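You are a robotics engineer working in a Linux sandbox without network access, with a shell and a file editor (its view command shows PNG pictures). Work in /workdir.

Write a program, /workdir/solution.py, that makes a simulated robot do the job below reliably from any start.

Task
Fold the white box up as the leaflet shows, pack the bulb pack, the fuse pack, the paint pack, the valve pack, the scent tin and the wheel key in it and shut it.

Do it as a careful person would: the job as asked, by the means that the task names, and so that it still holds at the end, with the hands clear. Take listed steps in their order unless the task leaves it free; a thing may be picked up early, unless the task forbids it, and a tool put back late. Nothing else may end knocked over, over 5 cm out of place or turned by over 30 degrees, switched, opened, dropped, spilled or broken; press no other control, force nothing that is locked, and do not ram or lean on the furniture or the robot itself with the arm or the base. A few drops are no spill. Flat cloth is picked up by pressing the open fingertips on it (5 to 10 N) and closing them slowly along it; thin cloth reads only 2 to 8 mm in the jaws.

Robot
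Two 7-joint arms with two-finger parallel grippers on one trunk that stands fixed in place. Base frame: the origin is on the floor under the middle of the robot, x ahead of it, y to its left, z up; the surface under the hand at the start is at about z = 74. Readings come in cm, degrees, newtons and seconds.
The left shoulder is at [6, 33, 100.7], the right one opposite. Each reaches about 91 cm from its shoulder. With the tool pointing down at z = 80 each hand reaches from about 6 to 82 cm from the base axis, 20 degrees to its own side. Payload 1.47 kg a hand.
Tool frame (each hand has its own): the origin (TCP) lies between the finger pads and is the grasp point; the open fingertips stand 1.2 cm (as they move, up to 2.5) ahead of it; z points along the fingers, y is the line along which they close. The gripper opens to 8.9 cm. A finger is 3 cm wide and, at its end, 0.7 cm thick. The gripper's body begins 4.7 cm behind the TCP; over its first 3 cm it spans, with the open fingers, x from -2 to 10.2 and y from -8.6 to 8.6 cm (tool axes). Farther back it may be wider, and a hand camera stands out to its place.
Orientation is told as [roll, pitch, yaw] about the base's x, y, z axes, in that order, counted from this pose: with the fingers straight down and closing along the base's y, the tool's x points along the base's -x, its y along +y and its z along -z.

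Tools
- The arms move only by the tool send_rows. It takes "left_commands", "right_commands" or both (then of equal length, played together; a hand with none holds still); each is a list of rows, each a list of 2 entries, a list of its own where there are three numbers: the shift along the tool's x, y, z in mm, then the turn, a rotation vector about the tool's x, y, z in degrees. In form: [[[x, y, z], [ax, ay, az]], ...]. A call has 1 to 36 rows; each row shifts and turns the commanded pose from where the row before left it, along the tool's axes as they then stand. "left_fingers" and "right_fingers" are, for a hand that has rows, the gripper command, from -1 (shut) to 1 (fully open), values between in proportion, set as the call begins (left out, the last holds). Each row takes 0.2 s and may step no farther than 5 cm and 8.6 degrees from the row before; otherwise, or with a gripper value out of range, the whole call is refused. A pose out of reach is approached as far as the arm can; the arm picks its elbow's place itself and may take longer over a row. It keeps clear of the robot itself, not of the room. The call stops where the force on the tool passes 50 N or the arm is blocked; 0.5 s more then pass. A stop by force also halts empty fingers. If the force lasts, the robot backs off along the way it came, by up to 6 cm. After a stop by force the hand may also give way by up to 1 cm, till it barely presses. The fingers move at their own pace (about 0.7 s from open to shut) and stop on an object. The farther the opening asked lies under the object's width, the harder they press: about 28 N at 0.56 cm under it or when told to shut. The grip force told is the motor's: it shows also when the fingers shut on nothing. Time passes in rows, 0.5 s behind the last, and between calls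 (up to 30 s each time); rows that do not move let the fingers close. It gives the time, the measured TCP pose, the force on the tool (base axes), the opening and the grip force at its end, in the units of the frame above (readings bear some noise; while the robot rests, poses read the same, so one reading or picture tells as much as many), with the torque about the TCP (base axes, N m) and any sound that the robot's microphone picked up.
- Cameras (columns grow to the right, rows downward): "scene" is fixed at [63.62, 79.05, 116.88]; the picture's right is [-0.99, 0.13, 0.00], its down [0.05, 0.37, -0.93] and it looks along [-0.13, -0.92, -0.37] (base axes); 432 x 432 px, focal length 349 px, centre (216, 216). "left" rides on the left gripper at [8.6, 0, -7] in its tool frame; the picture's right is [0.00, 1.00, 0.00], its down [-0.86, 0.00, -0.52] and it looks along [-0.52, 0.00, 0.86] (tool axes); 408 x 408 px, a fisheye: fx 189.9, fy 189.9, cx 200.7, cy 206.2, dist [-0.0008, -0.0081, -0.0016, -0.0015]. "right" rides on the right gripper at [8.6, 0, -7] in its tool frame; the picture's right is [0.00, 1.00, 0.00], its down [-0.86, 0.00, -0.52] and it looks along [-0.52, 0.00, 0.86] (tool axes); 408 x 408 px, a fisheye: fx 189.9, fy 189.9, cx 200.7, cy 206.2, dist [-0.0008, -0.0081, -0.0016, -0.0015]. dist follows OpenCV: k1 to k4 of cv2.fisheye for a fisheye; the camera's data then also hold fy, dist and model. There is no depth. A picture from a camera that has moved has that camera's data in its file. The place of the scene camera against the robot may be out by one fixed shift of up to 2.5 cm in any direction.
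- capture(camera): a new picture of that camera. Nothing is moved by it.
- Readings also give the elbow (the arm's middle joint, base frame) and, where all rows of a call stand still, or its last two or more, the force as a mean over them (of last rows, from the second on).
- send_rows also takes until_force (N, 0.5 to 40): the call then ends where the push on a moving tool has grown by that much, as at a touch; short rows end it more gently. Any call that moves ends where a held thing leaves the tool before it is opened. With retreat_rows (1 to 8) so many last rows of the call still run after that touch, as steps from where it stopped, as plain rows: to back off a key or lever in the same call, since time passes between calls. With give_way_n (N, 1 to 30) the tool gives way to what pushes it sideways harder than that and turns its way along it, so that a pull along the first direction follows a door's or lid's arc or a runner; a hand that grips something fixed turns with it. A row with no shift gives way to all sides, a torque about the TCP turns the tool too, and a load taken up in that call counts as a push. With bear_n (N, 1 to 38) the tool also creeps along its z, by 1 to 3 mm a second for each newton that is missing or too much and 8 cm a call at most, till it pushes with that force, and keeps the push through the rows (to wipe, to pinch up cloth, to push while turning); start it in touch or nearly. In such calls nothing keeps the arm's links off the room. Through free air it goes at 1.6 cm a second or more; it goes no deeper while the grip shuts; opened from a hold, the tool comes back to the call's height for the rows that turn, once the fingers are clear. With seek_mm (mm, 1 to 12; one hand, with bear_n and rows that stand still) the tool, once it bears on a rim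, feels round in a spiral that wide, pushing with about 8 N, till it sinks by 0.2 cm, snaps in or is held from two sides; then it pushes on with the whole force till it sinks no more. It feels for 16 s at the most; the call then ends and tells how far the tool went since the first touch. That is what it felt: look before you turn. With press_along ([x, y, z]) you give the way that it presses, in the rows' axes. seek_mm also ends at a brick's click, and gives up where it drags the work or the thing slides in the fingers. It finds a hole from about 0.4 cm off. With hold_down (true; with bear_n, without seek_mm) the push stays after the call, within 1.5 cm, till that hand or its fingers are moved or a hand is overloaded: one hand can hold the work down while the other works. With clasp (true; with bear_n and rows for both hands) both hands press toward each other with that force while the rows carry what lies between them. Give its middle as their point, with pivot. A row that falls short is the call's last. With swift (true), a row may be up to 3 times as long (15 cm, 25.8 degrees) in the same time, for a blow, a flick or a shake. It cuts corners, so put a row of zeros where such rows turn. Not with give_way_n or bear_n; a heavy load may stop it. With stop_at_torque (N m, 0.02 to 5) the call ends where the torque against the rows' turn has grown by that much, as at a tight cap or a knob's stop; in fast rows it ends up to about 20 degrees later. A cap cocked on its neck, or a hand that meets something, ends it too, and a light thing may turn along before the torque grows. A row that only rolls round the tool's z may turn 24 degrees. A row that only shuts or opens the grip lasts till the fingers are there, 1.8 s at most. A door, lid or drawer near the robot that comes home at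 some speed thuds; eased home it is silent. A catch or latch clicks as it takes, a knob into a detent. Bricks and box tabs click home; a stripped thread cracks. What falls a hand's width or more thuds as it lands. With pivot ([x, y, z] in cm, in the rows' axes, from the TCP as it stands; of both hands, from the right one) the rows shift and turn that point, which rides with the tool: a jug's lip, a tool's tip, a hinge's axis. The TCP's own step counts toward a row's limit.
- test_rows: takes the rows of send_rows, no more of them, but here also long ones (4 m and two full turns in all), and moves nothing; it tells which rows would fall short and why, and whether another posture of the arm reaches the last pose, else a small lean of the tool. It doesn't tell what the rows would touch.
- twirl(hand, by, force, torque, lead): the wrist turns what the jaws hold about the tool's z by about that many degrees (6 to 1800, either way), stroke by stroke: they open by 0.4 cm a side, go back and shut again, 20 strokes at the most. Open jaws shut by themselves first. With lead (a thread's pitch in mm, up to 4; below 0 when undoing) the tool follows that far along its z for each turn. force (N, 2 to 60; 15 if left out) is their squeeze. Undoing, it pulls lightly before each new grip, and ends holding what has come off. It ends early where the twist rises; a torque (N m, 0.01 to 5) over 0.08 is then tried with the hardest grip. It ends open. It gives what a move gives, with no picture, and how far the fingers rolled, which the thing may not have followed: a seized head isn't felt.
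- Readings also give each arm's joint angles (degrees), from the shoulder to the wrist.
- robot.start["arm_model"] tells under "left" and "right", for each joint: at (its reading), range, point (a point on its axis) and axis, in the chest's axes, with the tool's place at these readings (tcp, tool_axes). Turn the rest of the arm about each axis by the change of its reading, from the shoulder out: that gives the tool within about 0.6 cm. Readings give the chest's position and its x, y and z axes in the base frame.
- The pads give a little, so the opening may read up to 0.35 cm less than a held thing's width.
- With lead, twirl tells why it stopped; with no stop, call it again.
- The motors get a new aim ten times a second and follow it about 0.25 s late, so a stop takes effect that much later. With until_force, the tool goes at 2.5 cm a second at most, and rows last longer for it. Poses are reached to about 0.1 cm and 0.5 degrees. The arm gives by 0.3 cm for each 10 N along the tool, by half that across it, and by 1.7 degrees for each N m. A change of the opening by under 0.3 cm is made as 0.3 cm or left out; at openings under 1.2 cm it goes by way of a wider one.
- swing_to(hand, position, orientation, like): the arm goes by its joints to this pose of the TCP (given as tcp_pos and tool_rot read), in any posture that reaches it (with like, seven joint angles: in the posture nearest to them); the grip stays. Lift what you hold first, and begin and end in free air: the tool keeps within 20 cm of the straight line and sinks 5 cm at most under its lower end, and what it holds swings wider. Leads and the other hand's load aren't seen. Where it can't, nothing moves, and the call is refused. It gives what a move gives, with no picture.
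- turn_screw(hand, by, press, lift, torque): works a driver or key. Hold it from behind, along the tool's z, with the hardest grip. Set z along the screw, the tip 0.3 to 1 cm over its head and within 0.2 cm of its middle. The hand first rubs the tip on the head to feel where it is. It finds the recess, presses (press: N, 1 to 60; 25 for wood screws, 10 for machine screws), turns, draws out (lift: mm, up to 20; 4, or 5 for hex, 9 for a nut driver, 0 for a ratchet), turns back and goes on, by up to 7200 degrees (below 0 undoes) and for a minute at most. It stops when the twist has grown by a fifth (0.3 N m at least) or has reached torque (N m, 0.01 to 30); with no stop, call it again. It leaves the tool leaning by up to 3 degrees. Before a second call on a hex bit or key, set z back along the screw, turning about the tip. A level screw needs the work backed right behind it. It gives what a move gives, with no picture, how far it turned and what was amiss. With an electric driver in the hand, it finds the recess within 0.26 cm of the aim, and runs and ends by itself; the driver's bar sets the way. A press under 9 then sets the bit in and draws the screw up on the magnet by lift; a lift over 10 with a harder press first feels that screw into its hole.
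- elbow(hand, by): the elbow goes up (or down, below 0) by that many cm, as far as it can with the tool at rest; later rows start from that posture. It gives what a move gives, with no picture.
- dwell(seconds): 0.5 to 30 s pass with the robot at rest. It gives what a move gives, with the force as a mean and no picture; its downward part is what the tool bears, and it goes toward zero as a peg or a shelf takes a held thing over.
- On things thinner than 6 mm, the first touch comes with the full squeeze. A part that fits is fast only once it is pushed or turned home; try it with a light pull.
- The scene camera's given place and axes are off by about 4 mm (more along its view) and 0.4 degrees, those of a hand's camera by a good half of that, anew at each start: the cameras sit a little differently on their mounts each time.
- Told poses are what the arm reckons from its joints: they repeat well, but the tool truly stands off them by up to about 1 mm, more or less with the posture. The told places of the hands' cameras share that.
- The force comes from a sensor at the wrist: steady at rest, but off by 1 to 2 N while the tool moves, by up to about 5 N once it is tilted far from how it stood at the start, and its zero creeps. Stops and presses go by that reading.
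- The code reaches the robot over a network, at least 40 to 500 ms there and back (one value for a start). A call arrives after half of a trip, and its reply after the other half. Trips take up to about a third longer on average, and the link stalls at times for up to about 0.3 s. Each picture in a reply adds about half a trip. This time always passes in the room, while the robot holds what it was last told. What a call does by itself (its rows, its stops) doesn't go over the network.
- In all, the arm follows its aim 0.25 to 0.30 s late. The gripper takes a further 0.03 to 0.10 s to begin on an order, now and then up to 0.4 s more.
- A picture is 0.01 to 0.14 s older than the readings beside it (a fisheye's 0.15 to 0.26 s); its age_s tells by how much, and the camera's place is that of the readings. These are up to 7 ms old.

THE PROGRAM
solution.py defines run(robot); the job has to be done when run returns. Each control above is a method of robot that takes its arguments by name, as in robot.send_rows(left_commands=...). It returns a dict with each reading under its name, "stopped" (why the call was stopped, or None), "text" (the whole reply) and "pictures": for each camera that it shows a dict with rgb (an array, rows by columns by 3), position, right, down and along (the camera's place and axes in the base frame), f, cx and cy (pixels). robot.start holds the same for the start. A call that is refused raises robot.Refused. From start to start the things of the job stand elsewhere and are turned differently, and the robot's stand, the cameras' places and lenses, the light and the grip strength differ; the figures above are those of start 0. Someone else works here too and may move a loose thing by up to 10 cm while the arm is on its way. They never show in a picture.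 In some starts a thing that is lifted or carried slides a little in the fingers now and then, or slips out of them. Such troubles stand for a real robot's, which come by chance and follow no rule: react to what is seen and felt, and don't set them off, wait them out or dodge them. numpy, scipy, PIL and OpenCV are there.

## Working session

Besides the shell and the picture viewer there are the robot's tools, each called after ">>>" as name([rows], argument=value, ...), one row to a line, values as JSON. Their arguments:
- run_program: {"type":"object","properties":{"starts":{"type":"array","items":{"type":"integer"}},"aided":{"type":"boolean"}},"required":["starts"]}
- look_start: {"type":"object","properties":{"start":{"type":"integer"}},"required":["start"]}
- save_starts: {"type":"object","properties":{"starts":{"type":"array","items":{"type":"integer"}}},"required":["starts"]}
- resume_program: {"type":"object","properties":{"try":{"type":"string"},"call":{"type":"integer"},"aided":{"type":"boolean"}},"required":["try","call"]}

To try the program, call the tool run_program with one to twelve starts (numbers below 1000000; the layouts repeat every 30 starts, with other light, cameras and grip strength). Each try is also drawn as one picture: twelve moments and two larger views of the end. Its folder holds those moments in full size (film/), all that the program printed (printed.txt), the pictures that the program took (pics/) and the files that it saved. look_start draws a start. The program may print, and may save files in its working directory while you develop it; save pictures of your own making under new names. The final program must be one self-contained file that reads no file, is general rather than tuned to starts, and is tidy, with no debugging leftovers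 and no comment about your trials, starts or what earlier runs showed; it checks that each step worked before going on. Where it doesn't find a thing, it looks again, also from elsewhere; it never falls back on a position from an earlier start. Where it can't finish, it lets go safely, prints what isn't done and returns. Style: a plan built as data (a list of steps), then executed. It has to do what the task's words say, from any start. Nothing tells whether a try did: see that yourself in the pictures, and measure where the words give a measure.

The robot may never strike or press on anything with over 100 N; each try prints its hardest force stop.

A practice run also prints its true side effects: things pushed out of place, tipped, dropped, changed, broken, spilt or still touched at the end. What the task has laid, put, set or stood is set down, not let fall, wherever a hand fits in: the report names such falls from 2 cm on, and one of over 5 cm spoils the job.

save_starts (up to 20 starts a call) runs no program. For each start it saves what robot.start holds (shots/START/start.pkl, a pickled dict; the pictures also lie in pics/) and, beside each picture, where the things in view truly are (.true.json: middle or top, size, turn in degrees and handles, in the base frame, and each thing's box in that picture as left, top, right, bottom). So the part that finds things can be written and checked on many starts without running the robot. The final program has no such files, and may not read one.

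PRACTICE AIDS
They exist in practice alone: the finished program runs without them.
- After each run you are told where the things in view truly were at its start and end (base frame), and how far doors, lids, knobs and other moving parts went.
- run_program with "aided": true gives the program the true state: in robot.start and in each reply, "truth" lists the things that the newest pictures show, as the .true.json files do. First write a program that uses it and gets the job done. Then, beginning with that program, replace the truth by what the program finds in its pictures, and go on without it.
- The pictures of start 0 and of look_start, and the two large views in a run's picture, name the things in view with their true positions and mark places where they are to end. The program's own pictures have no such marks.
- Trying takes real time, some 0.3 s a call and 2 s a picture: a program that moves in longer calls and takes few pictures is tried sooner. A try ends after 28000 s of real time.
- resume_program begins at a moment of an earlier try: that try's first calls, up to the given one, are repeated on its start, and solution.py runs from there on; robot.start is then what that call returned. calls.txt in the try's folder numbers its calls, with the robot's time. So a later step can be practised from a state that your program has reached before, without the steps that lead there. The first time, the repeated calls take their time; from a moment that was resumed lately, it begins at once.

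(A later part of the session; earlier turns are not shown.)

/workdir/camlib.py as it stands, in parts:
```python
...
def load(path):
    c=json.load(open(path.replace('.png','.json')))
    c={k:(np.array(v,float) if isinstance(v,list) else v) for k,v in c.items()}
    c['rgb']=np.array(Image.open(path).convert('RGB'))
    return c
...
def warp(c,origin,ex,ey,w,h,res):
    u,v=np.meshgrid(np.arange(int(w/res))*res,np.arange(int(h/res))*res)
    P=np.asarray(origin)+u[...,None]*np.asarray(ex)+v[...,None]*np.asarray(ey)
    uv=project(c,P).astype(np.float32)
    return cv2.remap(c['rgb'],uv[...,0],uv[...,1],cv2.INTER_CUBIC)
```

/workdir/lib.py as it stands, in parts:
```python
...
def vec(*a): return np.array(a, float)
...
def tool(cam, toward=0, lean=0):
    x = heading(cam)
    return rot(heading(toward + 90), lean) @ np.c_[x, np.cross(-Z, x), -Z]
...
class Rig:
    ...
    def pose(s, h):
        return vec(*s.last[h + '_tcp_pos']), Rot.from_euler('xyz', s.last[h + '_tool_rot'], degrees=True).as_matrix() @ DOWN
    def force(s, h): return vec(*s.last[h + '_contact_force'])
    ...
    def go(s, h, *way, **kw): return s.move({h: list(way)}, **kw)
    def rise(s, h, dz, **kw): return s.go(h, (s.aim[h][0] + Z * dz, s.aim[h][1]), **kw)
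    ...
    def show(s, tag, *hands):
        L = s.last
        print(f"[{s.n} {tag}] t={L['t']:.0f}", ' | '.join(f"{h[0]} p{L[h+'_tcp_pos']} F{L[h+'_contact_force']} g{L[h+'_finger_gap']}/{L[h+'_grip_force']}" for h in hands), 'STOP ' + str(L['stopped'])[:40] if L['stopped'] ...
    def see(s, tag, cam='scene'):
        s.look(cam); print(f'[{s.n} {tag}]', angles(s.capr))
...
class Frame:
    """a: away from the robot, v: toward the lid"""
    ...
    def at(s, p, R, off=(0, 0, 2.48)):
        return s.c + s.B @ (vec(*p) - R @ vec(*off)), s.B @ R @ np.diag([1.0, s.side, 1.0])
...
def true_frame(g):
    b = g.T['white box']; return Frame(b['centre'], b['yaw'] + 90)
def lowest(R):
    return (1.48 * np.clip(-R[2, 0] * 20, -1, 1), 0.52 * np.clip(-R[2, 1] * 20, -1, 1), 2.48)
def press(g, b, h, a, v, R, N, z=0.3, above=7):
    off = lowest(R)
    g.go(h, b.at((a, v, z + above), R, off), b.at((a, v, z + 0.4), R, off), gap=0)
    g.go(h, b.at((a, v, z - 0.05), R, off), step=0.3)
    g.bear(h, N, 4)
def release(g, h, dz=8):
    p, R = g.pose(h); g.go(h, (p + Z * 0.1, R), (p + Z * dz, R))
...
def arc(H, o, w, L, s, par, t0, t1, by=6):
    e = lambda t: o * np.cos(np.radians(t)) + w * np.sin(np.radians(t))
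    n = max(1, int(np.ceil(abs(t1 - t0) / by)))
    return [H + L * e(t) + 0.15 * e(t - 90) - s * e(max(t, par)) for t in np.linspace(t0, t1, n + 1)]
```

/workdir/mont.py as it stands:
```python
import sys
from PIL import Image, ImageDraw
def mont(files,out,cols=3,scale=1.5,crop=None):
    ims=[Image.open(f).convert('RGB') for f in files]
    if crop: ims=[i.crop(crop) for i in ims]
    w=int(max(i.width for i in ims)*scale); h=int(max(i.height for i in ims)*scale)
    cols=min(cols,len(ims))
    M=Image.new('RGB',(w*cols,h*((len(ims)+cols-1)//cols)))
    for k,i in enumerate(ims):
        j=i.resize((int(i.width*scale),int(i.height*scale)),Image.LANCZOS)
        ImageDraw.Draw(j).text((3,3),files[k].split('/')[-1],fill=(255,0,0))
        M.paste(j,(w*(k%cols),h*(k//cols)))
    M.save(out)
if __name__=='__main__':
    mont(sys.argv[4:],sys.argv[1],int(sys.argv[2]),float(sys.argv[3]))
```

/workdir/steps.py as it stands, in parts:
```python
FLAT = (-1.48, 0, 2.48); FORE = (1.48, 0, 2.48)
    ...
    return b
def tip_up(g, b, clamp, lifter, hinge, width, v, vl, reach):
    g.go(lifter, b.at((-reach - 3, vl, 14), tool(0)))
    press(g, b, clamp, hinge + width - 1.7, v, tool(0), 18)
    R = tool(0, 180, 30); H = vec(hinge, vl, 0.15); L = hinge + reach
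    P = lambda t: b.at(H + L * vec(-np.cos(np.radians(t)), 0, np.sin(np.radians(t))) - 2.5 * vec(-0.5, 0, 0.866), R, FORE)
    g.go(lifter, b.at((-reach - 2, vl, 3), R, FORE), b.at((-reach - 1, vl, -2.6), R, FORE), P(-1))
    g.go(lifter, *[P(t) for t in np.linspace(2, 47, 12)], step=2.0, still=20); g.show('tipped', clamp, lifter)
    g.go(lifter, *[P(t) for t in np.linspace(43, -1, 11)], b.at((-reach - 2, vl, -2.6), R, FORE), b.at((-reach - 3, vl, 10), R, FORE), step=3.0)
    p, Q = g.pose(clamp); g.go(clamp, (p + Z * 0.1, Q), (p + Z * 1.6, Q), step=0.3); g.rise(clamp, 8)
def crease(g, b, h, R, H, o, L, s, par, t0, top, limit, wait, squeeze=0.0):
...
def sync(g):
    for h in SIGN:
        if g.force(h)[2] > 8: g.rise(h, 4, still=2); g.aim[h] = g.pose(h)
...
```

>>> resume_program(try="035_start28", call=188, aided=true)

```text
start 28: the program ran to its end; ended at 368 s after 7 calls; force stops 0; side effects: none; picture: runs/036_start28/film.png
truly, at the start (base frame, cm): white box middle [57.4, -12.4, 74.1], turned 5.0 degrees; bulb pack middle [68.1, -48.5, 75.7], turned -125.0 degrees; white box inside top [57.4, -12.2, 74.3], turned 5.0 degrees; fuse pack middle [79.0, -26.8, 75.0], turned -150.0 degrees; paint pack middle [61.0, -44.0, 75.3], turned 77.0 degrees; valve pack middle [66.8, 36.3, 75.1], turned 30.0 degrees; scent tin middle [54.1, 28.3, 75.3], turned -149.0 degrees; wheel key middle [69.3, 25.7, 75.8], turned 4.0 degrees; white box left front ear middle [45.8, -24.2, 74.1], turned to -0.0 degrees (shut 90.0, open 0.0); white box front wall middle [58.3, -23.0, 74.1], turned to -0.0 degrees (shut 90.0, open 0.0); white box left side middle [44.8, -13.5, 74.1], turned to 0.0 degrees (shut 90.0, open 0.0); white box wall top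 middle [58.5, -25.7, 74.1], turned to -0.0 degrees (shut 90.0, open 0.0); white box inner wall middle [58.8, -28.4, 74.1], turned to -0.0 degrees (shut 90.0, open 0.0); white box left lid wing middle [44.0, 7.4, 74.1], turned to 0.0 degrees (shut 90.0, open 0.0); white box lid flap middle [54.7, 17.7, 74.1], turned to 0.0 degrees (shut 90.0, open 0.0); white box lid middle [55.5, 8.1, 74.1], turned to 0.0 degrees (shut 90.0, open 0.0)
truly, at the end (base frame, cm): white box middle [47.5, -8.3, 74.2], turned 0.0 degrees; bulb pack middle [68.1, -48.5, 75.7], turned -125.0 degrees; white box inside top [47.5, -8.2, 74.3], turned 0.0 degrees; fuse pack middle [79.0, -26.8, 75.0], turned -150.0 degrees; paint pack middle [61.0, -44.0, 75.3], turned 77.0 degrees; valve pack middle [66.8, 36.3, 75.1], turned 30.0 degrees; scent tin middle [54.1, 28.3, 75.3], turned -149.0 degrees; wheel key middle [69.3, 25.7, 75.8], turned 4.0 degrees; white box lid flap middle [47.4, 21.9, 74.2], turned to 0.0 degrees (shut 90.0, open 0.0); white box lid middle [47.4, 12.3, 74.2], turned to -0.0 degrees (shut 90.0, open 0.0); white box left lid wing middle [35.9, 12.6, 74.2], turned to 0.0 degrees (shut 90.0, open 0.0); white box right lid wing middle [59.0, 12.6, 74.2], turned to 1.3 degrees (shut 90.0, open 0.0); white box back wall middle [47.4, 2.2, 74.2], turned to 0.0 degrees (shut 90.0, open 0.0); white box left back ear middle [39.9, -0.1, 76.6], turned to 81.7 degrees (shut 90.0, open 0.0); white box wall top middle [47.5, -16.2, 79.0], turned to 89.6 degrees (shut 90.0, open 0.0); white box front wall middle [47.5, -16.5, 76.6], turned to 89.4 degrees (shut 90.0, open 0.0)
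truly, parts that move: white box left front ear turns from 90 (shut) to 0 (open) degrees: -0 at the start, -0 to -0 on the way, -0 at the end; white box front wall turns from 90 (shut) to 0 (open) degrees: -0 at the start, -0 to 90.6 on the way, 89.4 at the end; white box left side turns from 90 (shut) to 0 (open) degrees: 0 at the start, 0 to 89.2 on the way, 89.2 at the end; white box wall top turns from 90 (shut) to 0 (open) degrees: -0 at the start, -0 to 89.6 on the way, 89.6 at the end; white box inner wall turns from 90 (shut) to 0 (open) degrees: -0 at the start, -0 to 103.4 on the way, 89.6 at the end; white box left lid wing turns from 90 (shut) to 0 (open) degrees: 0 at the start, 0 to 0 on the way, 0 at the end; white box lid flap turns from 90 (shut) to 0 (open) degrees: 0 at the start, 0 to 0 on the way, 0 at the end; white box lid turns from 90 (shut) to 0 (open) degrees: 0 at the start, 0 to 0 on the way, -0 at the end
[3 look] box[47.5, -8.3, 74.2] y0.0 t0 LBE=82 LW=0 RBE=84 RW=1 RS=89 FL=0 LID=-0 BW=0
[5 look] box[47.5, -8.3, 74.2] y0.0 t0 WT=90 LBE=82 LW=0 RBE=84 LS=89 FL=0 LID=-0 BW=0
[7 look] box[47.5, -8.3, 74.2] y0.0 t0 WT=90 FW=89 LBE=82 LW=0 RW=1 FL=0 LID=-0 BW=0
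```

```bash
cd /workdir && python - <<'EOF'
from camlib import *
import glob
fs=sorted(glob.glob('runs/036_start28/pics/*_left.png')); print(fs)
out=[]
for f in fs[-3:]:
    c=load(f); res=0.05
    im=warp(c,(47.45-16,-8.3+35,74.3),(1,0,0),(0,-1,0),32,30,res).copy()
    for a in range(-16,17,2): cv2.line(im,(int((a+16)/res),0),(int((a+16)/res),8),(255,0,0),1); cv2.putText(im,str(a),(int((a+16)/res)-8,20),0,0.35,(255,0,0))
    for v in range(6,35,2): cv2.line(im,(0,int((35-v)/res)),(8,int((35-v)/res)),(255,0,0),1); cv2.putText(im,str(v),(10,int((35-v)/res)+4),0,0.35,(255,0,0))
    out.append(im)
Image.fromarray(np.hstack(out)).save('tmp/m.png')
EOF
```

```text
['runs/036_start28/pics/231_left.png', 'runs/036_start28/pics/234_left.png', 'runs/036_start28/pics/236_left.png', 'runs/036_start28/pics/238_left.png']
```

View /workdir/tmp/m.png

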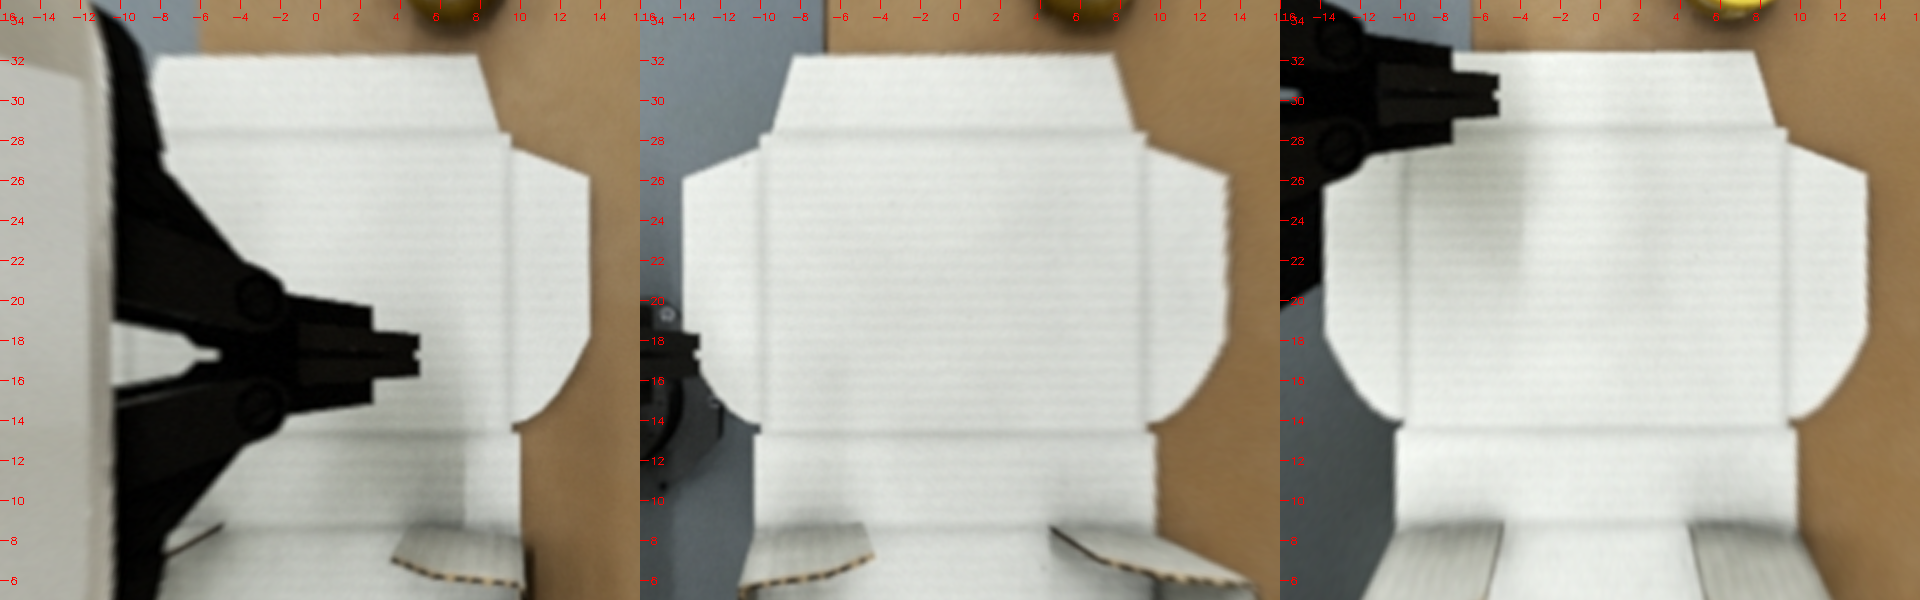

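```bash
cd /workdir && python - <<'EOF'
s=open('steps.py').read()
s=s.replace("def tip_up(g, b, clamp, lifter, hinge, width, v, vl, reach):","def tip_up(g, b, clamp, lifter, hinge, width, v, vl, reach, top=47):")
s=s.replace("np.linspace(2, 47, 12)","np.linspace(2, top, 12)").replace("np.linspace(43, -1, 11)","np.linspace(top - 4, -1, 11)")
s+='''
def far_wing(g, b):
    press(g, b, b.F, -1, 21, tool(-60, -120, 20), 28)
    h = b.L; R = tool(0, 90, 10); H = vec(9.7, 21.5, 0.15)
    g.go(h, b.at((15, 21.5, 8), R, FLAT), b.at((15, 21.5, 0.4), R, FLAT), b.at((13.0, 21.5, 0.4), R, FLAT))
    crease(g, b, h, R, H, X, 3.9, lambda t: 1.2, 90, 22, 153, 16, 12, 0.45)
    g.see('far wing', h); release(g, b.F, 3)
def near_wing(g, b):
    h = b.L; R = tool(0, 180, 30); H = vec(-9.7, 23, 0.15)
    press(g, b, b.F, 1, 21, tool(0, -80, 25), 28, above=2)
    g.go(h, b.at((5, 34, 14), tool(0, 90, 10)), b.at((-16, 30, 12), R, FORE), b.at((-16, 23, 4), R, FORE), b.at((-13.6, 23, -2.0), R, FORE))
    crease(g, b, h, R, H, -X, 3.9, lambda t: np.interp(t, (20, 50), (1.8, 1.2)), 60, -5, 153, 16, 12)
    g.see('near wing', h)
def flap(g, b, a0=-8.7):
    h = b.L; R = tool(0, 90, 35); off = (0, 0.52, 2.48); v = 28.27; L = 3.9
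    g.go(h, b.at((a0, v + L + 3, 10), R, off), b.at((a0, v + L + 1.6, -1.8), R, off))
    P = lambda t: b.at(arc(vec(np.interp(t, (40, 80), (a0, 0)), v, 0.15), Y, Z, L, np.interp(t, (20, 55), (1.6, 1.1)), 55, t, t)[0], R, off)
    g.go(h, *[P(t) for t in np.linspace(-6, 140, 28)], step=1.5); g.show('lifted', h, b.F)
    for t in range(148, 185, 8):
        g.go(h, P(t)); g.show('more', h)
        if np.linalg.norm(g.force(h)) > 13: break
    g.see('lifted', b.F)
    g.last = g.r.dwell(seconds=12); g.n += 1
    g.go(h, *[b.at(p, R, off) for p in arc(vec(0, v, 0.15), Y, Z, L, 1.1, 55, t, 60, by=12)[1:]], b.at((0, v + 7, 8), R, off)); g.see('free', b.F)
'''
open('steps.py','w').write(s)
EOF
cat > f7.py <<'EOF'
def main(g):
    b = true_frame(g)
    g.go(b.L, b.at((11, 22, 14), tool(0))); g.go(b.F, b.at((-10, -10, 20), tool(0)))
    tip_up(g, b, b.L, b.F, 9.7, 3.9, 22, 20, 13.6, 54); g.see('tip', b.L); b = true_frame(g)
    g.go(b.L, b.at((16, 26, 12), tool(0))); g.go(b.F, b.at((-8, 12, 16), tool(0)))
    far_wing(g, b); b = true_frame(g)
    near_wing(g, b); flap(g, b)
    release(g, b.F, 12); g.see('end')
EOF
cat lib.py steps.py f7.py > solution.py; tail -1 runs/036_start28/calls.txt
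```

```text
195 368.2 s capture
```

>>> resume_program(try="036_start28", call=195, aided=true)

```text
start 28: the program ran to its end; ended at 507 s after 59 calls; force stops 0; side effects: none; picture: runs/037_start28/film.png
truly, at the start (base frame, cm): white box middle [57.4, -12.4, 74.1], turned 5.0 degrees; bulb pack middle [68.1, -48.5, 75.7], turned -125.0 degrees; white box inside top [57.4, -12.2, 74.3], turned 5.0 degrees; fuse pack middle [79.0, -26.8, 75.0], turned -150.0 degrees; paint pack middle [61.0, -44.0, 75.3], turned 77.0 degrees; valve pack middle [66.8, 36.3, 75.1], turned 30.0 degrees; scent tin middle [54.1, 28.3, 75.3], turned -149.0 degrees; wheel key middle [69.3, 25.7, 75.8], turned 4.0 degrees; white box left front ear middle [45.8, -24.2, 74.1], turned to -0.0 degrees (shut 90.0, open 0.0); white box front wall middle [58.3, -23.0, 74.1], turned to -0.0 degrees (shut 90.0, open 0.0); white box left side middle [44.8, -13.5, 74.1], turned to 0.0 degrees (shut 90.0, open 0.0); white box wall top middle [58.5, -25.7, 74.1], turned to -0.0 degrees (shut 90.0, open 0.0); white box inner wall middle [58.8, -28.4, 74.1], turned to -0.0 degrees (shut 90.0, open 0.0); white box left lid wing middle [44.0, 7.4, 74.1], turned to 0.0 degrees (shut 90.0, open 0.0); white box lid flap middle [54.7, 17.7, 74.1], turned to 0.0 degrees (shut 90.0, open 0.0); white box lid middle [55.5, 8.1, 74.1], turned to 0.0 degrees (shut 90.0, open 0.0)
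truly, at the end (base frame, cm): white box middle [41.9, -9.3, 74.2], turned -23.0 degrees; white box inside top [42.0, -9.1, 74.3], turned -23.0 degrees; valve pack middle [66.8, 36.3, 75.1], turned 30.0 degrees; scent tin middle [54.1, 28.3, 75.3], turned -149.0 degrees; wheel key middle [69.3, 25.7, 75.8], turned 4.0 degrees; white box lid flap middle [52.8, 16.3, 76.1], turned to 103.4 degrees (shut 90.0, open 0.0); white box left lid wing middle [41.2, 13.8, 76.0], turned to 89.5 degrees (shut 90.0, open 0.0); white box lid middle [50.0, 9.7, 74.1], turned to 0.0 degrees (shut 90.0, open 0.0); white box right lid wing middle [58.9, 6.2, 76.0], turned to 94.3 degrees (shut 90.0, open 0.0); white box back wall middle [46.1, 0.4, 74.2], turned to -0.0 degrees (shut 90.0, open 0.0); white box left back ear middle [38.2, 1.2, 76.6], turned to 81.6 degrees (shut 90.0, open 0.0); white box right back ear middle [52.0, -4.8, 76.6], turned to 83.6 degrees (shut 90.0, open 0.0); white box left side middle [32.5, -5.3, 76.6], turned to 89.2 degrees (shut 90.0, open 0.0); white box right side middle [51.2, -13.3, 76.6], turned to 89.2 degrees (shut 90.0, open 0.0); white box wall top middle [38.8, -16.5, 79.0], turned to 89.6 degrees (shut 90.0, open 0.0); white box inner wall middle [38.9, -16.2, 76.6], turned to 89.6 degrees (shut 90.0, open 0.0)
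truly, parts that move: white box left front ear turns from 90 (shut) to 0 (open) degrees: -0 at the start, -0 to 89.6 on the way, 89.6 at the end; white box front wall turns from 90 (shut) to 0 (open) degrees: -0 at the start, -0 to 89.4 on the way, 89.4 at the end; white box left side turns from 90 (shut) to 0 (open) degrees: 0 at the start, 0 to 89.2 on the way, 89.2 at the end; white box wall top turns from 90 (shut) to 0 (open) degrees: -0 at the start, -0 to 89.6 on the way, 89.6 at the end; white box inner wall turns from 90 (shut) to 0 (open) degrees: -0 at the start, -0 to 89.6 on the way, 89.6 at the end; white box left lid wing turns from 90 (shut) to 0 (open) degrees: 0 at the start, 0 to 149.8 on the way, 89.5 at the end; white box lid flap turns from 90 (shut) to 0 (open) degrees: 0 at the start, 0 to 172 on the way, 103.4 at the end; white box lid turns from 90 (shut) to 0 (open) degrees: 0 at the start, -1.5 to 0 on the way, 0 at the end
[9 tipped] t=390 l p[59.35, 13.64, 76.8] F[1.1, 0.0, 17.5] g0.0/13.6 | r p[42.16, 11.79, 92.38] F[-0.7, -0.7, -0.1] g0.0/14.4 
[13 tip] box[47.4, -8.3, 74.2] y0.0 t0 LBE=82 LW=1 RBE=84 RW=19 LS=89 FL=0 LID=0 BW=-0
   crease 27 aim 163 got 156 F 7.6
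[30 far wing] box[47.4, -8.3, 74.2] y0.0 t0 LBE=82 LW=1 RBE=84 RW=94 LS=89 FL=0 LID=0 BW=-0
   crease 43 aim 160 got 152 F 7.4
[46 near wing] box[47.4, -8.4, 74.2] y0.0 t0 LBE=82 LW=90 RBE=84 RW=94 LS=89 FL=0 LID=0 BW=-0
[48 lifted] t=484 l p[47.45, 19.83, 77.99] F[-1.1, 3.3, 3.4] g0.0/16.2 | r p[48.25, 11.04, 76.57] F[9.2, -8.4, 25.0] g0.0/15.8 
[49 more] t=485 l p[47.44, 19.56, 77.72] F[-0.7, 3.4, 4.2] g0.0/16.4 
[50 more] t=486 l p[47.4, 19.39, 77.45] F[-1.7, 3.4, 5.1] g0.0/14.1 
[51 more] t=487 l p[47.43, 19.2, 77.18] F[-1.4, 3.6, 5.6] g0.0/16.6 
[52 more] t=488 l p[47.35, 19.06, 76.82] F[-1.5, 2.7, 6.4] g0.0/16.2 
[53 more] t=489 l p[47.36, 19.02, 76.6] F[-3.4, 4.9, 10.0] g0.0/16.8 
[54 lifted] box[42.2, -9.5, 74.2] y-23.0 t0 LBE=82 LW=90 RBE=84 RW=94 LS=89 FL=172 LID=0 BW=-0
[57 free] box[42.1, -9.3, 74.2] y-23.0 t0 LBE=82 LW=90 RBE=84 RW=94 LS=89 FL=103 LID=0 BW=-0
[59 end] box[41.9, -9.3, 74.2] y-23.0 t0 IW=90 WT=90 LFE=90 LBE=82 LW=90 RW=94 LS=89 RS=89 FL=103 LID=0 BW=-0
```

```bash
cd /workdir && ls runs/037_start28/film runs/037_start28/pics/*.png | tail -22; python - <<'EOF'
import pickle
L=pickle.load(open('runs/037_start28/log.pkl','rb'))
for a,r,kw,m in L[-12:]: print(r['t'], r['left_tcp_pos'], r['left_contact_force'], r['right_tcp_pos'], r['right_contact_force'], r['right_torque'], a['right'][0].round(2))
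EOF
python mont.py tmp/m.png 3 1.2 $(ls runs/037_start28/pics/*.png | tail -4) $(ls runs/037_start28/film/*.png | tail -2)
```

```text
runs/037_start28/pics/240_left.png
runs/037_start28/pics/255_left.png
runs/037_start28/pics/273_left.png
runs/037_start28/pics/291_left.png
runs/037_start28/pics/299_right.png
runs/037_start28/pics/303_right.png
runs/037_start28/pics/305_scene.png

runs/037_start28/film:
00_359s.png
01_378s.png
02_378s.png
03_398s.png
04_420s.png
05_442s.png
06_442s.png
07_472s.png
08_502s.png
09_506s.png
10_506s.png
11_507s.png
458.7 [37.58, 14.63, 77.04] [-0.8, 0.6, 4.8] [47.09, 12.11, 76.57] [-1.4, -0.8, 27.0] [0.28, -0.26, 0.05] [46.41 11.43 74.44]
459.5 [37.61, 14.62, 77.01] [-2.8, 2.2, 7.0] [47.09, 12.11, 76.57] [-1.3, -0.9, 26.9] [0.29, -0.26, 0.04] [46.41 11.43 74.44]
475.2 [31.08, 14.71, 86.59] [-0.3, 0.1, 0.2] [47.1, 12.11, 76.57] [-1.1, -0.5, 26.8] [0.27, -0.26, 0.05] [46.41 11.43 74.44]
477.9 [38.7, 27.24, 73.89] [-0.1, 0.0, 0.3] [47.1, 12.11, 76.57] [-1.1, -0.6, 26.8] [0.3, -0.26, 0.04] [46.41 11.43 74.44]
484.4 [47.45, 19.83, 77.99] [-1.1, 3.3, 3.4] [48.25, 11.04, 76.57] [9.2, -8.4, 25.0] [0.07, -0.43, -0.11] [46.41 11.43 74.44]
485.3 [47.44, 19.56, 77.72] [-0.7, 3.4, 4.2] [48.25, 11.04, 76.57] [9.3, -8.4, 24.7] [0.08, -0.43, -0.12] [46.41 11.43 74.44]
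486.1 [47.4, 19.39, 77.45] [-1.7, 3.4, 5.1] [48.25, 11.04, 76.57] [9.4, -8.4, 24.8] [0.08, -0.43, -0.1] [46.41 11.43 74.44]
487.1 [47.43, 19.2, 77.18] [-1.4, 3.6, 5.6] [48.25, 11.05, 76.57] [9.3, -8.3, 24.7] [0.06, -0.43, -0.11] [46.41 11.43 74.44]
487.9 [47.35, 19.06, 76.82] [-1.5, 2.7, 6.4] [48.25, 11.05, 76.57] [9.3, -8.3, 24.8] [0.07, -0.43, -0.12] [46.41 11.43 74.44]
488.8 [47.36, 19.02, 76.6] [-3.4, 4.9, 10.0] [48.24, 11.05, 76.57] [9.6, -8.1, 24.6] [0.07, -0.42, -0.09] [46.41 11.43 74.44]
504.7 [47.34, 28.8, 83.74] [-0.4, 0.4, 0.3] [48.03, 11.23, 76.58] [7.4, -7.4, 25.5] [0.06, -0.39, -0.09] [46.41 11.43 74.44]
506.3 [47.43, 28.78, 83.75] [-0.4, 0.1, 0.1] [48.01, 11.22, 88.61] [0.2, -0.4, -0.4] [0.06, 0.01, 0.03] [48.03 11.23 88.58]
```

View /workdir/tmp/m.png

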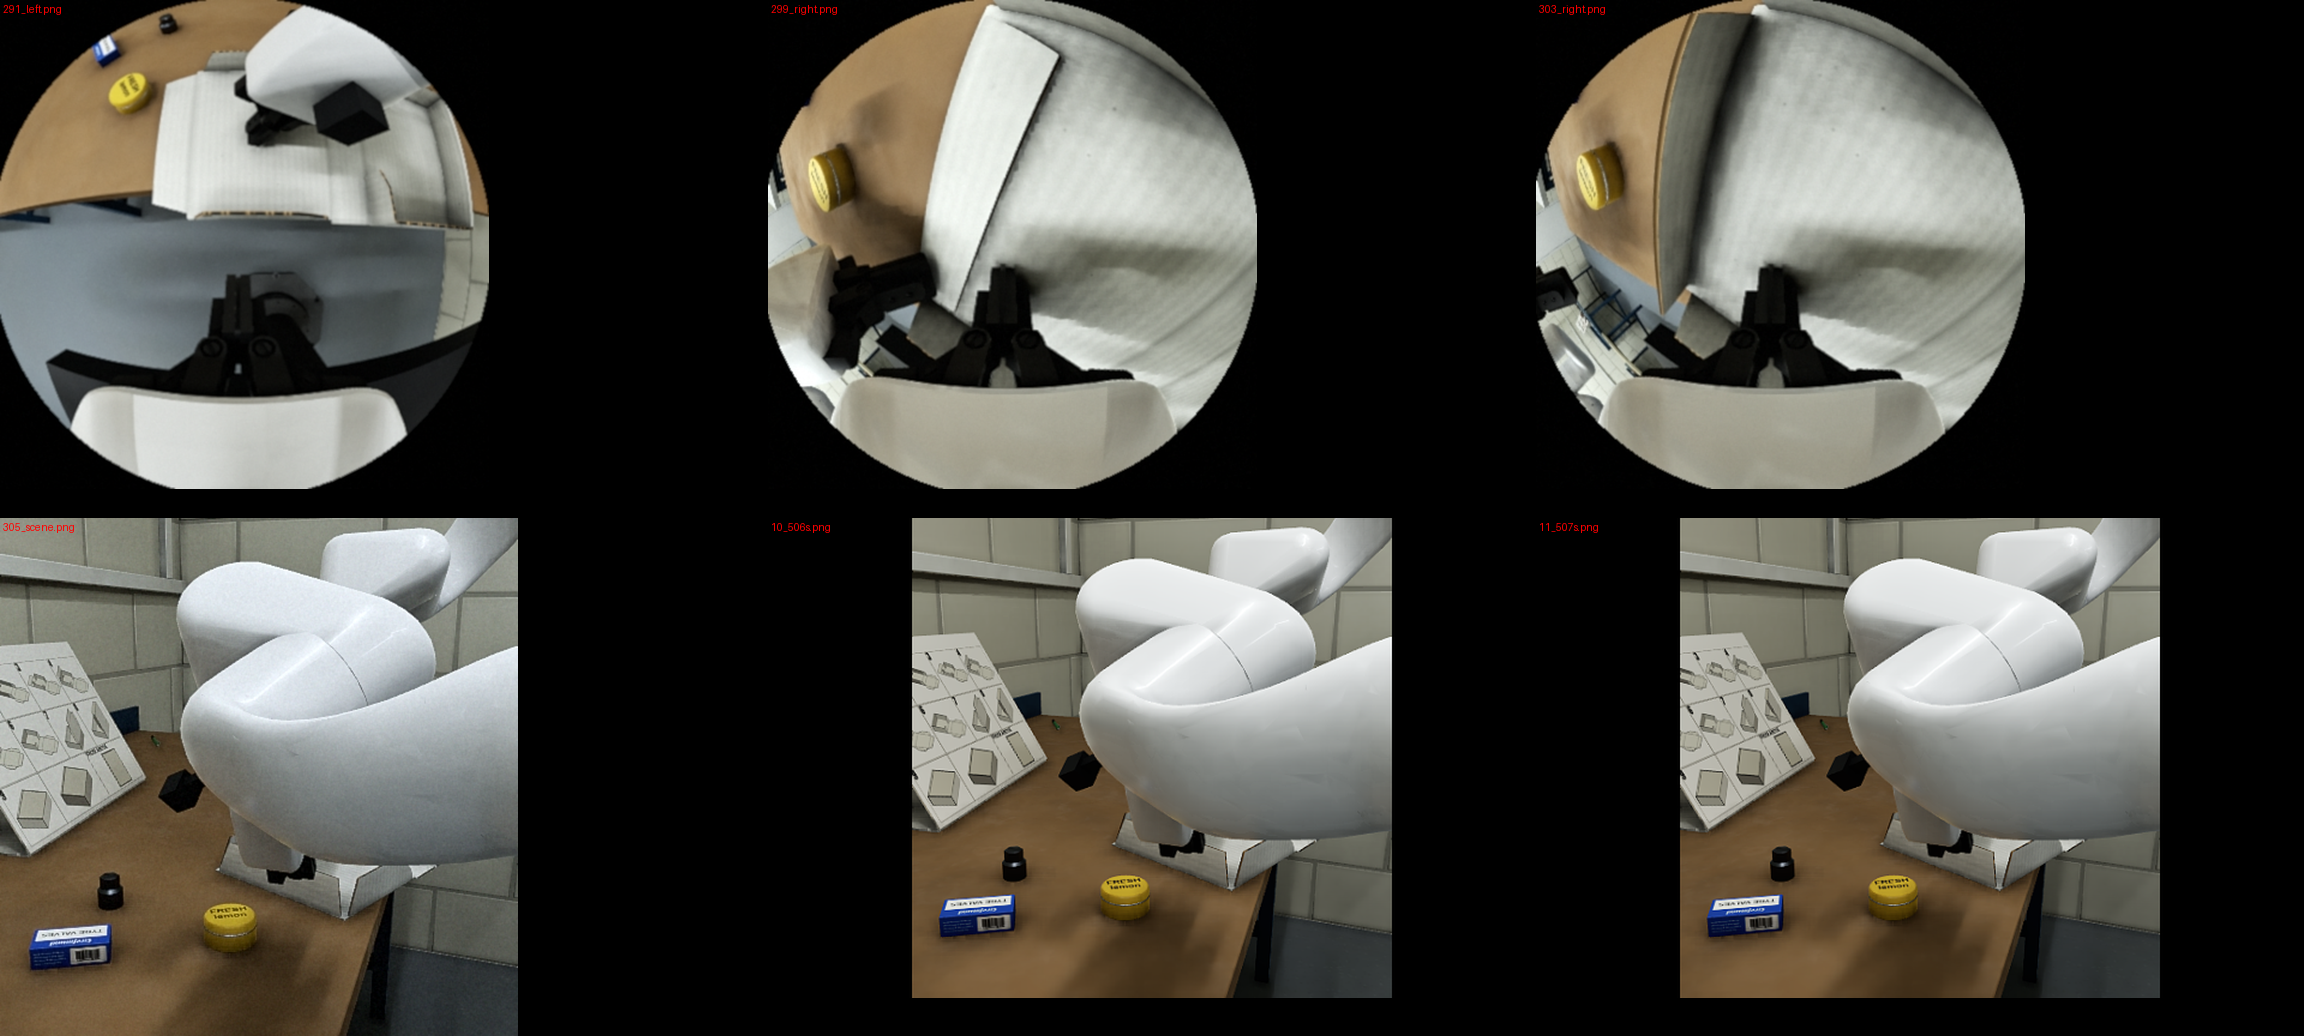

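```bash
cd /workdir && cat >> steps.py <<'EOF'
def flap(g, b, a0=-8.5):
    h = b.L; R = tool(0, 90, 35); off = (0, 0.52, 2.48); v = 28.27; L = 3.9
    g.go(h, b.at((a0, v + L + 3, 10), R, off), b.at((a0, v + L + 1.6, -1.8), R, off))
    P = lambda t, a: b.at(arc(vec(a, v, 0.15), Y, Z, L, np.interp(t, (20, 55), (1.6, 1.1)), 55, t, t)[0], R, off)
    g.go(h, *[P(t, a0) for t in np.linspace(-6, 66, 12)], step=1.5, still=8); g.show('lifted', h, b.F); g.see('lifted', b.F)
    g.go(h, P(45, a0), P(20, a0), b.at((a0, v + L + 1.5, 1.0), R, off), b.at((0.5, v + L + 1.5, 1.0), R, off), b.at((0.5, v + L + 1.0, 0.4), R, off)); g.see('round', b.F)
    g.go(h, *[P(t, 0.5) for t in np.linspace(24, 140, 22)], step=1.5); g.show('lifted', h, b.F)
    for t in range(148, 190, 8):
        g.go(h, P(t, 0.5)); g.show('more', h)
        if np.linalg.norm(g.force(h)) > 11: break
    g.see('lifted', b.F)
    g.last = g.r.dwell(seconds=10); g.n += 1
    g.go(h, *[b.at(p, R, off) for p in arc(vec(0.5, v, 0.15), Y, Z, L, 1.1, 55, t, 70, by=12)[1:]], b.at((0, v + 6, 8), R, off)); g.see('free', b.F)
def back_wall(g, b, a0=-8.5):
    h = b.L; R = tool(0, 90, 35); off = (0, 0.52, 2.48); L = 20.1
    g.go(h, b.at((a0, 32, 8), R, off))
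    g.go(b.F, b.at((-2, -3, 14), tool(0, -90, 28)))
    press(g, b, b.F, -3, -2, tool(0, -90, 28), 25)
    g.go(h, b.at((a0, 31, -1.8), R, off))
    P = lambda t: b.at(arc(vec(a0, 8.16, 0.15), Y, Z, L, np.interp(t, (0, 30), (1.8, 2.3)), 55, t, t)[0], R, off)
    g.go(h, *[P(t) for t in np.linspace(-1, 100, 24)], step=2.0, still=2); g.show('raised', h, b.F); g.see('raised', b.F)
    g.last = g.r.dwell(seconds=8); g.n += 1
    g.go(h, *[P(t) for t in np.linspace(95, 35, 8)], b.at((a0, 32, 14), R, off)); g.see('free', b.F)
    release(g, b.F, 10)
def shift(g, b, goal):
    h = b.F; R = tool(0)
    g.go(h, b.at((0, -7.83, 9), R), gap=4); g.go(h, b.at((0, -7.83, 2.2), R)); g.go(h, g.aim[h], gap=0.5, still=5); g.show('grip', h)
    g.go(h, goal.at((0, -7.83, 2.2), R), step=1.0, ang=3); g.show('moved', h)
    g.go(h, g.aim[h], gap=4, still=3); g.rise(h, 8)
def shut(g, b):
    h = b.L; R = tool(0, 90, 35); off = (0, 0.52, 2.48)
    P = lambda t: b.at(arc(vec(0, 8.16, 0.15), Y, Z, 20.1, 2.3, 55, t, t)[0], R, off)
    Q = lambda t: b.at(arc(vec(0, 8.16, 4.96), Y, Z, 15.3, 2.4, 55, t, t)[0], R, off if t < 125 else lowest(R))
    g.go(h, b.at((0, 32, 14), R, off), P(35), gap=0)
    press(g, b, b.F, 0, -7.95, tool(0, -90, 40), 18, z=5.1, above=4); g.show('fence', b.F)
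    g.go(h, *[P(t) for t in np.linspace(40, 90, 10)], step=2.0); g.show('up', h); g.see('up', b.F)
    t0 = 90
    for t in (115, 130, 145, 160, 167, 172):
        g.go(h, *[Q(u) for u in np.linspace(t0, t, 5)[1:]], step=1.2); t0 = t; g.show('shut %d' % t, h, b.F); g.see('', b.F)
        if np.linalg.norm(g.force(h)) > 15: raise RuntimeError('jam')
    p, Rf = g.pose(b.F); g.go(b.F, (p + Z * 0.1, Rf), (p + Z * 1.5 - b.B[:, 1] * 3, Rf), (p + Z * 5 - b.B[:, 1] * 8, Rf))
    for t in (176, 180, 182, 184):
        g.go(h, Q(t), step=0.5, still=1); g.show('shut %d' % t, h); g.see('', b.F)
        if g.force(h)[2] > 15: break
    release(g, h, 6); g.see('free', b.F); g.last = g.r.dwell(seconds=10); g.see('free', b.F)
EOF
cat > f7.py <<'EOF'
def main(g):
    b = true_frame(g); sync(g)
    press(g, b, b.F, 0.5, 21, tool(0, -80, 25), 28, above=2)
    flap(g, b); release(g, b.F, 10); b = true_frame(g)
    back_wall(g, b); b = true_frame(g)
    shift(g, b, Frame(b.c + X * 4.5, 90)); g.see('moved', b.F); b = true_frame(g)
    shut(g, b); g.see('end')
EOF
cat lib.py steps.py f7.py > solution.py; sed -n 240,242p runs/037_start28/calls.txt
```

```text
240 475.2 s send_rows
241 475.4 s capture
242 477.9 s send_rows
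```

>>> resume_program(try="037_start28", call=241, aided=true)

```text
start 28: the program ran to its end; ended at 599 s after 76 calls; force stops 0; side effects: none; picture: runs/038_start28/film.png
truly, at the start (base frame, cm): white box middle [57.4, -12.4, 74.1], turned 5.0 degrees; bulb pack middle [68.1, -48.5, 75.7], turned -125.0 degrees; white box inside top [57.4, -12.2, 74.3], turned 5.0 degrees; fuse pack middle [79.0, -26.8, 75.0], turned -150.0 degrees; paint pack middle [61.0, -44.0, 75.3], turned 77.0 degrees; valve pack middle [66.8, 36.3, 75.1], turned 30.0 degrees; scent tin middle [54.1, 28.3, 75.3], turned -149.0 degrees; wheel key middle [69.3, 25.7, 75.8], turned 4.0 degrees; white box left front ear middle [45.8, -24.2, 74.1], turned to -0.0 degrees (shut 90.0, open 0.0); white box front wall middle [58.3, -23.0, 74.1], turned to -0.0 degrees (shut 90.0, open 0.0); white box left side middle [44.8, -13.5, 74.1], turned to 0.0 degrees (shut 90.0, open 0.0); white box wall top middle [58.5, -25.7, 74.1], turned to -0.0 degrees (shut 90.0, open 0.0); white box inner wall middle [58.8, -28.4, 74.1], turned to -0.0 degrees (shut 90.0, open 0.0); white box left lid wing middle [44.0, 7.4, 74.1], turned to 0.0 degrees (shut 90.0, open 0.0); white box lid flap middle [54.7, 17.7, 74.1], turned to 0.0 degrees (shut 90.0, open 0.0); white box lid middle [55.5, 8.1, 74.1], turned to 0.0 degrees (shut 90.0, open 0.0)
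truly, at the end (base frame, cm): white box middle [51.7, -14.2, 74.1], turned 0.0 degrees; bulb pack middle [68.1, -48.5, 75.7], turned -125.0 degrees; white box inside top [51.7, -14.0, 74.3], turned 0.0 degrees; fuse pack middle [79.0, -26.8, 75.0], turned -150.0 degrees; valve pack middle [66.8, 36.3, 75.1], turned 30.0 degrees; scent tin middle [54.1, 28.3, 75.3], turned -149.0 degrees; wheel key middle [69.3, 25.7, 75.8], turned 4.0 degrees; white box wall top middle [51.8, -22.1, 79.0], turned to 89.4 degrees (shut 90.0, open 0.0); white box front wall middle [51.8, -22.4, 76.6], turned to 89.4 degrees (shut 90.0, open 0.0); white box inner wall middle [51.8, -21.7, 76.6], turned to 89.7 degrees (shut 90.0, open 0.0); white box right back ear middle [59.2, -6.1, 76.6], turned to 83.4 degrees (shut 90.0, open 0.0); white box left back ear middle [44.2, -6.0, 76.6], turned to 81.6 degrees (shut 90.0, open 0.0); white box right side middle [61.9, -14.2, 76.6], turned to 89.4 degrees (shut 90.0, open 0.0); white box left side middle [41.6, -14.2, 76.6], turned to 89.3 degrees (shut 90.0, open 0.0); white box back wall middle [51.7, -3.7, 74.4], turned to 5.7 degrees (shut 90.0, open 0.0); white box lid middle [51.7, 5.3, 78.6], turned to 25.5 degrees (shut 90.0, open 0.0)
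truly, parts that move: white box left front ear turns from 90 (shut) to 0 (open) degrees: -0 at the start, -0 to 89.6 on the way, 89.6 at the end; white box front wall turns from 90 (shut) to 0 (open) degrees: -0 at the start, -0 to 89.5 on the way, 89.4 at the end; white box left side turns from 90 (shut) to 0 (open) degrees: 0 at the start, 0 to 89.4 on the way, 89.3 at the end; white box wall top turns from 90 (shut) to 0 (open) degrees: -0 at the start, -0 to 90.7 on the way, 89.4 at the end; white box inner wall turns from 90 (shut) to 0 (open) degrees: -0 at the start, -0 to 89.9 on the way, 89.7 at the end; white box left lid wing turns from 90 (shut) to 0 (open) degrees: 0 at the start, 0 to 149.8 on the way, 89.5 at the end; white box lid flap turns from 90 (shut) to 0 (open) degrees: 0 at the start, 0 to 172 on the way, 93.6 at the end; white box lid turns from 90 (shut) to 0 (open) degrees: 0 at the start, -1.5 to 25.5 on the way, 25.5 at the end
 WT=89 FW=89 LW=90 RBE=84 LS=89 RS=89 FL=84
[48 fence] t=564 r p[51.18, -18.1, 79.25] F[0.1, -0.5, -0.1] g0.0/16.5 
[49 up] t=568 l p[51.98, 1.23, 93.53] F[-0.5, 0.2, 0.0] g0.0/16.4 
[50 up] box[51.7, -12.4, 74.1] y0.0 t0 IW=90 WT=89 FW=89 LBE=82 RFE=90 LS=89 RS=89 FL=94
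[51 shut 115] t=570 l p[51.97, -4.21, 92.31] F[0.0, 0.3, 0.3] g0.0/16.3 | r p[51.19, -18.1, 79.27] F[0.1, -0.4, -0.1] g0.0/16.4 
[52 ] box[51.7, -12.4, 74.1] y0.0 t0 IW=90 WT=89 FW=89 LBE=82 RFE=90 RBE=84 LS=89 RS=89
[53 shut 130] t=572 l p[51.89, -7.87, 91.12] F[-0.5, 0.2, 0.3] g0.0/16.8 | r p[51.19, -18.1, 79.27] F[0.1, -0.5, -0.1] g0.0/16.3 
[54 ] box[51.7, -12.4, 74.1] y0.0 t0 IW=90 WT=89 FW=89 LBE=82 RFE=90 RBE=84 LS=89 RS=89
[55 shut 145] t=574 l p[51.94, -10.18, 88.71] F[-0.2, -0.1, 0.3] g0.0/16.5 | r p[51.19, -18.09, 79.27] F[0.1, -0.4, 0.0] g0.0/16.2 
[56 ] box[51.7, -12.4, 74.1] y0.0 t0 IW=90 WT=89 FW=89 LBE=82 RFE=90 RBE=84 LS=89 RS=89
[57 shut 160] t=576 l p[51.92, -11.76, 85.7] F[-0.4, 0.0, 0.1] g0.0/16.0 | r p[51.19, -18.1, 79.26] F[0.0, -0.4, -0.1] g0.0/16.1 
[58 ] box[51.7, -12.4, 74.1] y0.0 t0 IW=90 WT=89 FW=89 LBE=82 RFE=90 RBE=84 LS=89 RS=89
[59 shut 167] t=577 l p[51.96, -12.21, 84.22] F[-0.5, 0.1, 0.4] g0.0/16.5 | r p[51.19, -18.1, 79.27] F[0.0, -0.3, 0.0] g0.0/16.1 
[60 ] box[51.7, -12.4, 74.1] y0.0 t0 IW=90 WT=89 FW=89 LBE=82 RFE=90 RBE=84 LS=89 RS=89
[61 shut 172] t=579 l p[51.94, -12.41, 83.14] F[-0.5, 0.1, 0.3] g0.0/16.5 | r p[51.19, -18.1, 79.27] F[0.0, -0.4, -0.1] g0.0/16.7 
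[62 ] box[51.7, -12.4, 74.1] y0.0 t0 IW=90 WT=89 FW=89 LBE=82 RFE=90 RBE=84 LS=89 RS=89
[64 shut 176] t=582 l p[51.89, -12.57, 82.23] F[-0.2, 0.3, 0.3] g0.0/15.9 
[65 ] box[51.7, -14.2, 74.1] y0.0 t0 IW=90 WT=89 FW=89 LBE=82 RBE=83 LS=89 RS=89 BW=6
[66 shut 180] t=584 l p[51.94, -12.54, 81.34] F[-0.2, 0.0, 0.3] g0.0/15.9 
[67 ] box[51.7, -14.2, 74.1] y0.0 t0 IW=90 WT=89 FW=89 LBE=82 RBE=83 LS=89 RS=89 BW=6
[68 shut 182] t=585 l p[51.93, -12.55, 80.9] F[-0.1, 0.1, 0.3] g0.0/15.7 
[69 ] box[51.7, -14.2, 74.1] y0.0 t0 IW=90 WT=89 FW=89 LBE=82 RBE=83 LS=89 RS=89 BW=6
[70 shut 184] t=586 l p[51.92, -12.53, 80.4] F[-0.2, 0.0, 0.0] g0.0/16.0 
[71 ] box[51.7, -14.2, 74.1] y0.0 t0 IW=90 WT=89 FW=89 LBE=82 RBE=83 LS=89 RS=89 BW=6
[73 free] box[51.7, -14.2, 74.1] y0.0 t0 IW=90 WT=89 FW=89 LBE=82 RBE=83 LS=89 RS=89 BW=6
[74 free] box[51.7, -14.2, 74.1] y0.0 t0 IW=90 WT=89 FW=89 LBE=82 RBE=83 LS=89 RS=89 BW=6
[75 end] box[51.7, -14.2, 74.1] y0.0 t0 IW=90 WT=89 FW=89 LBE=82 RBE=83 LS=89 RS=89 LID=26 BW=6
```

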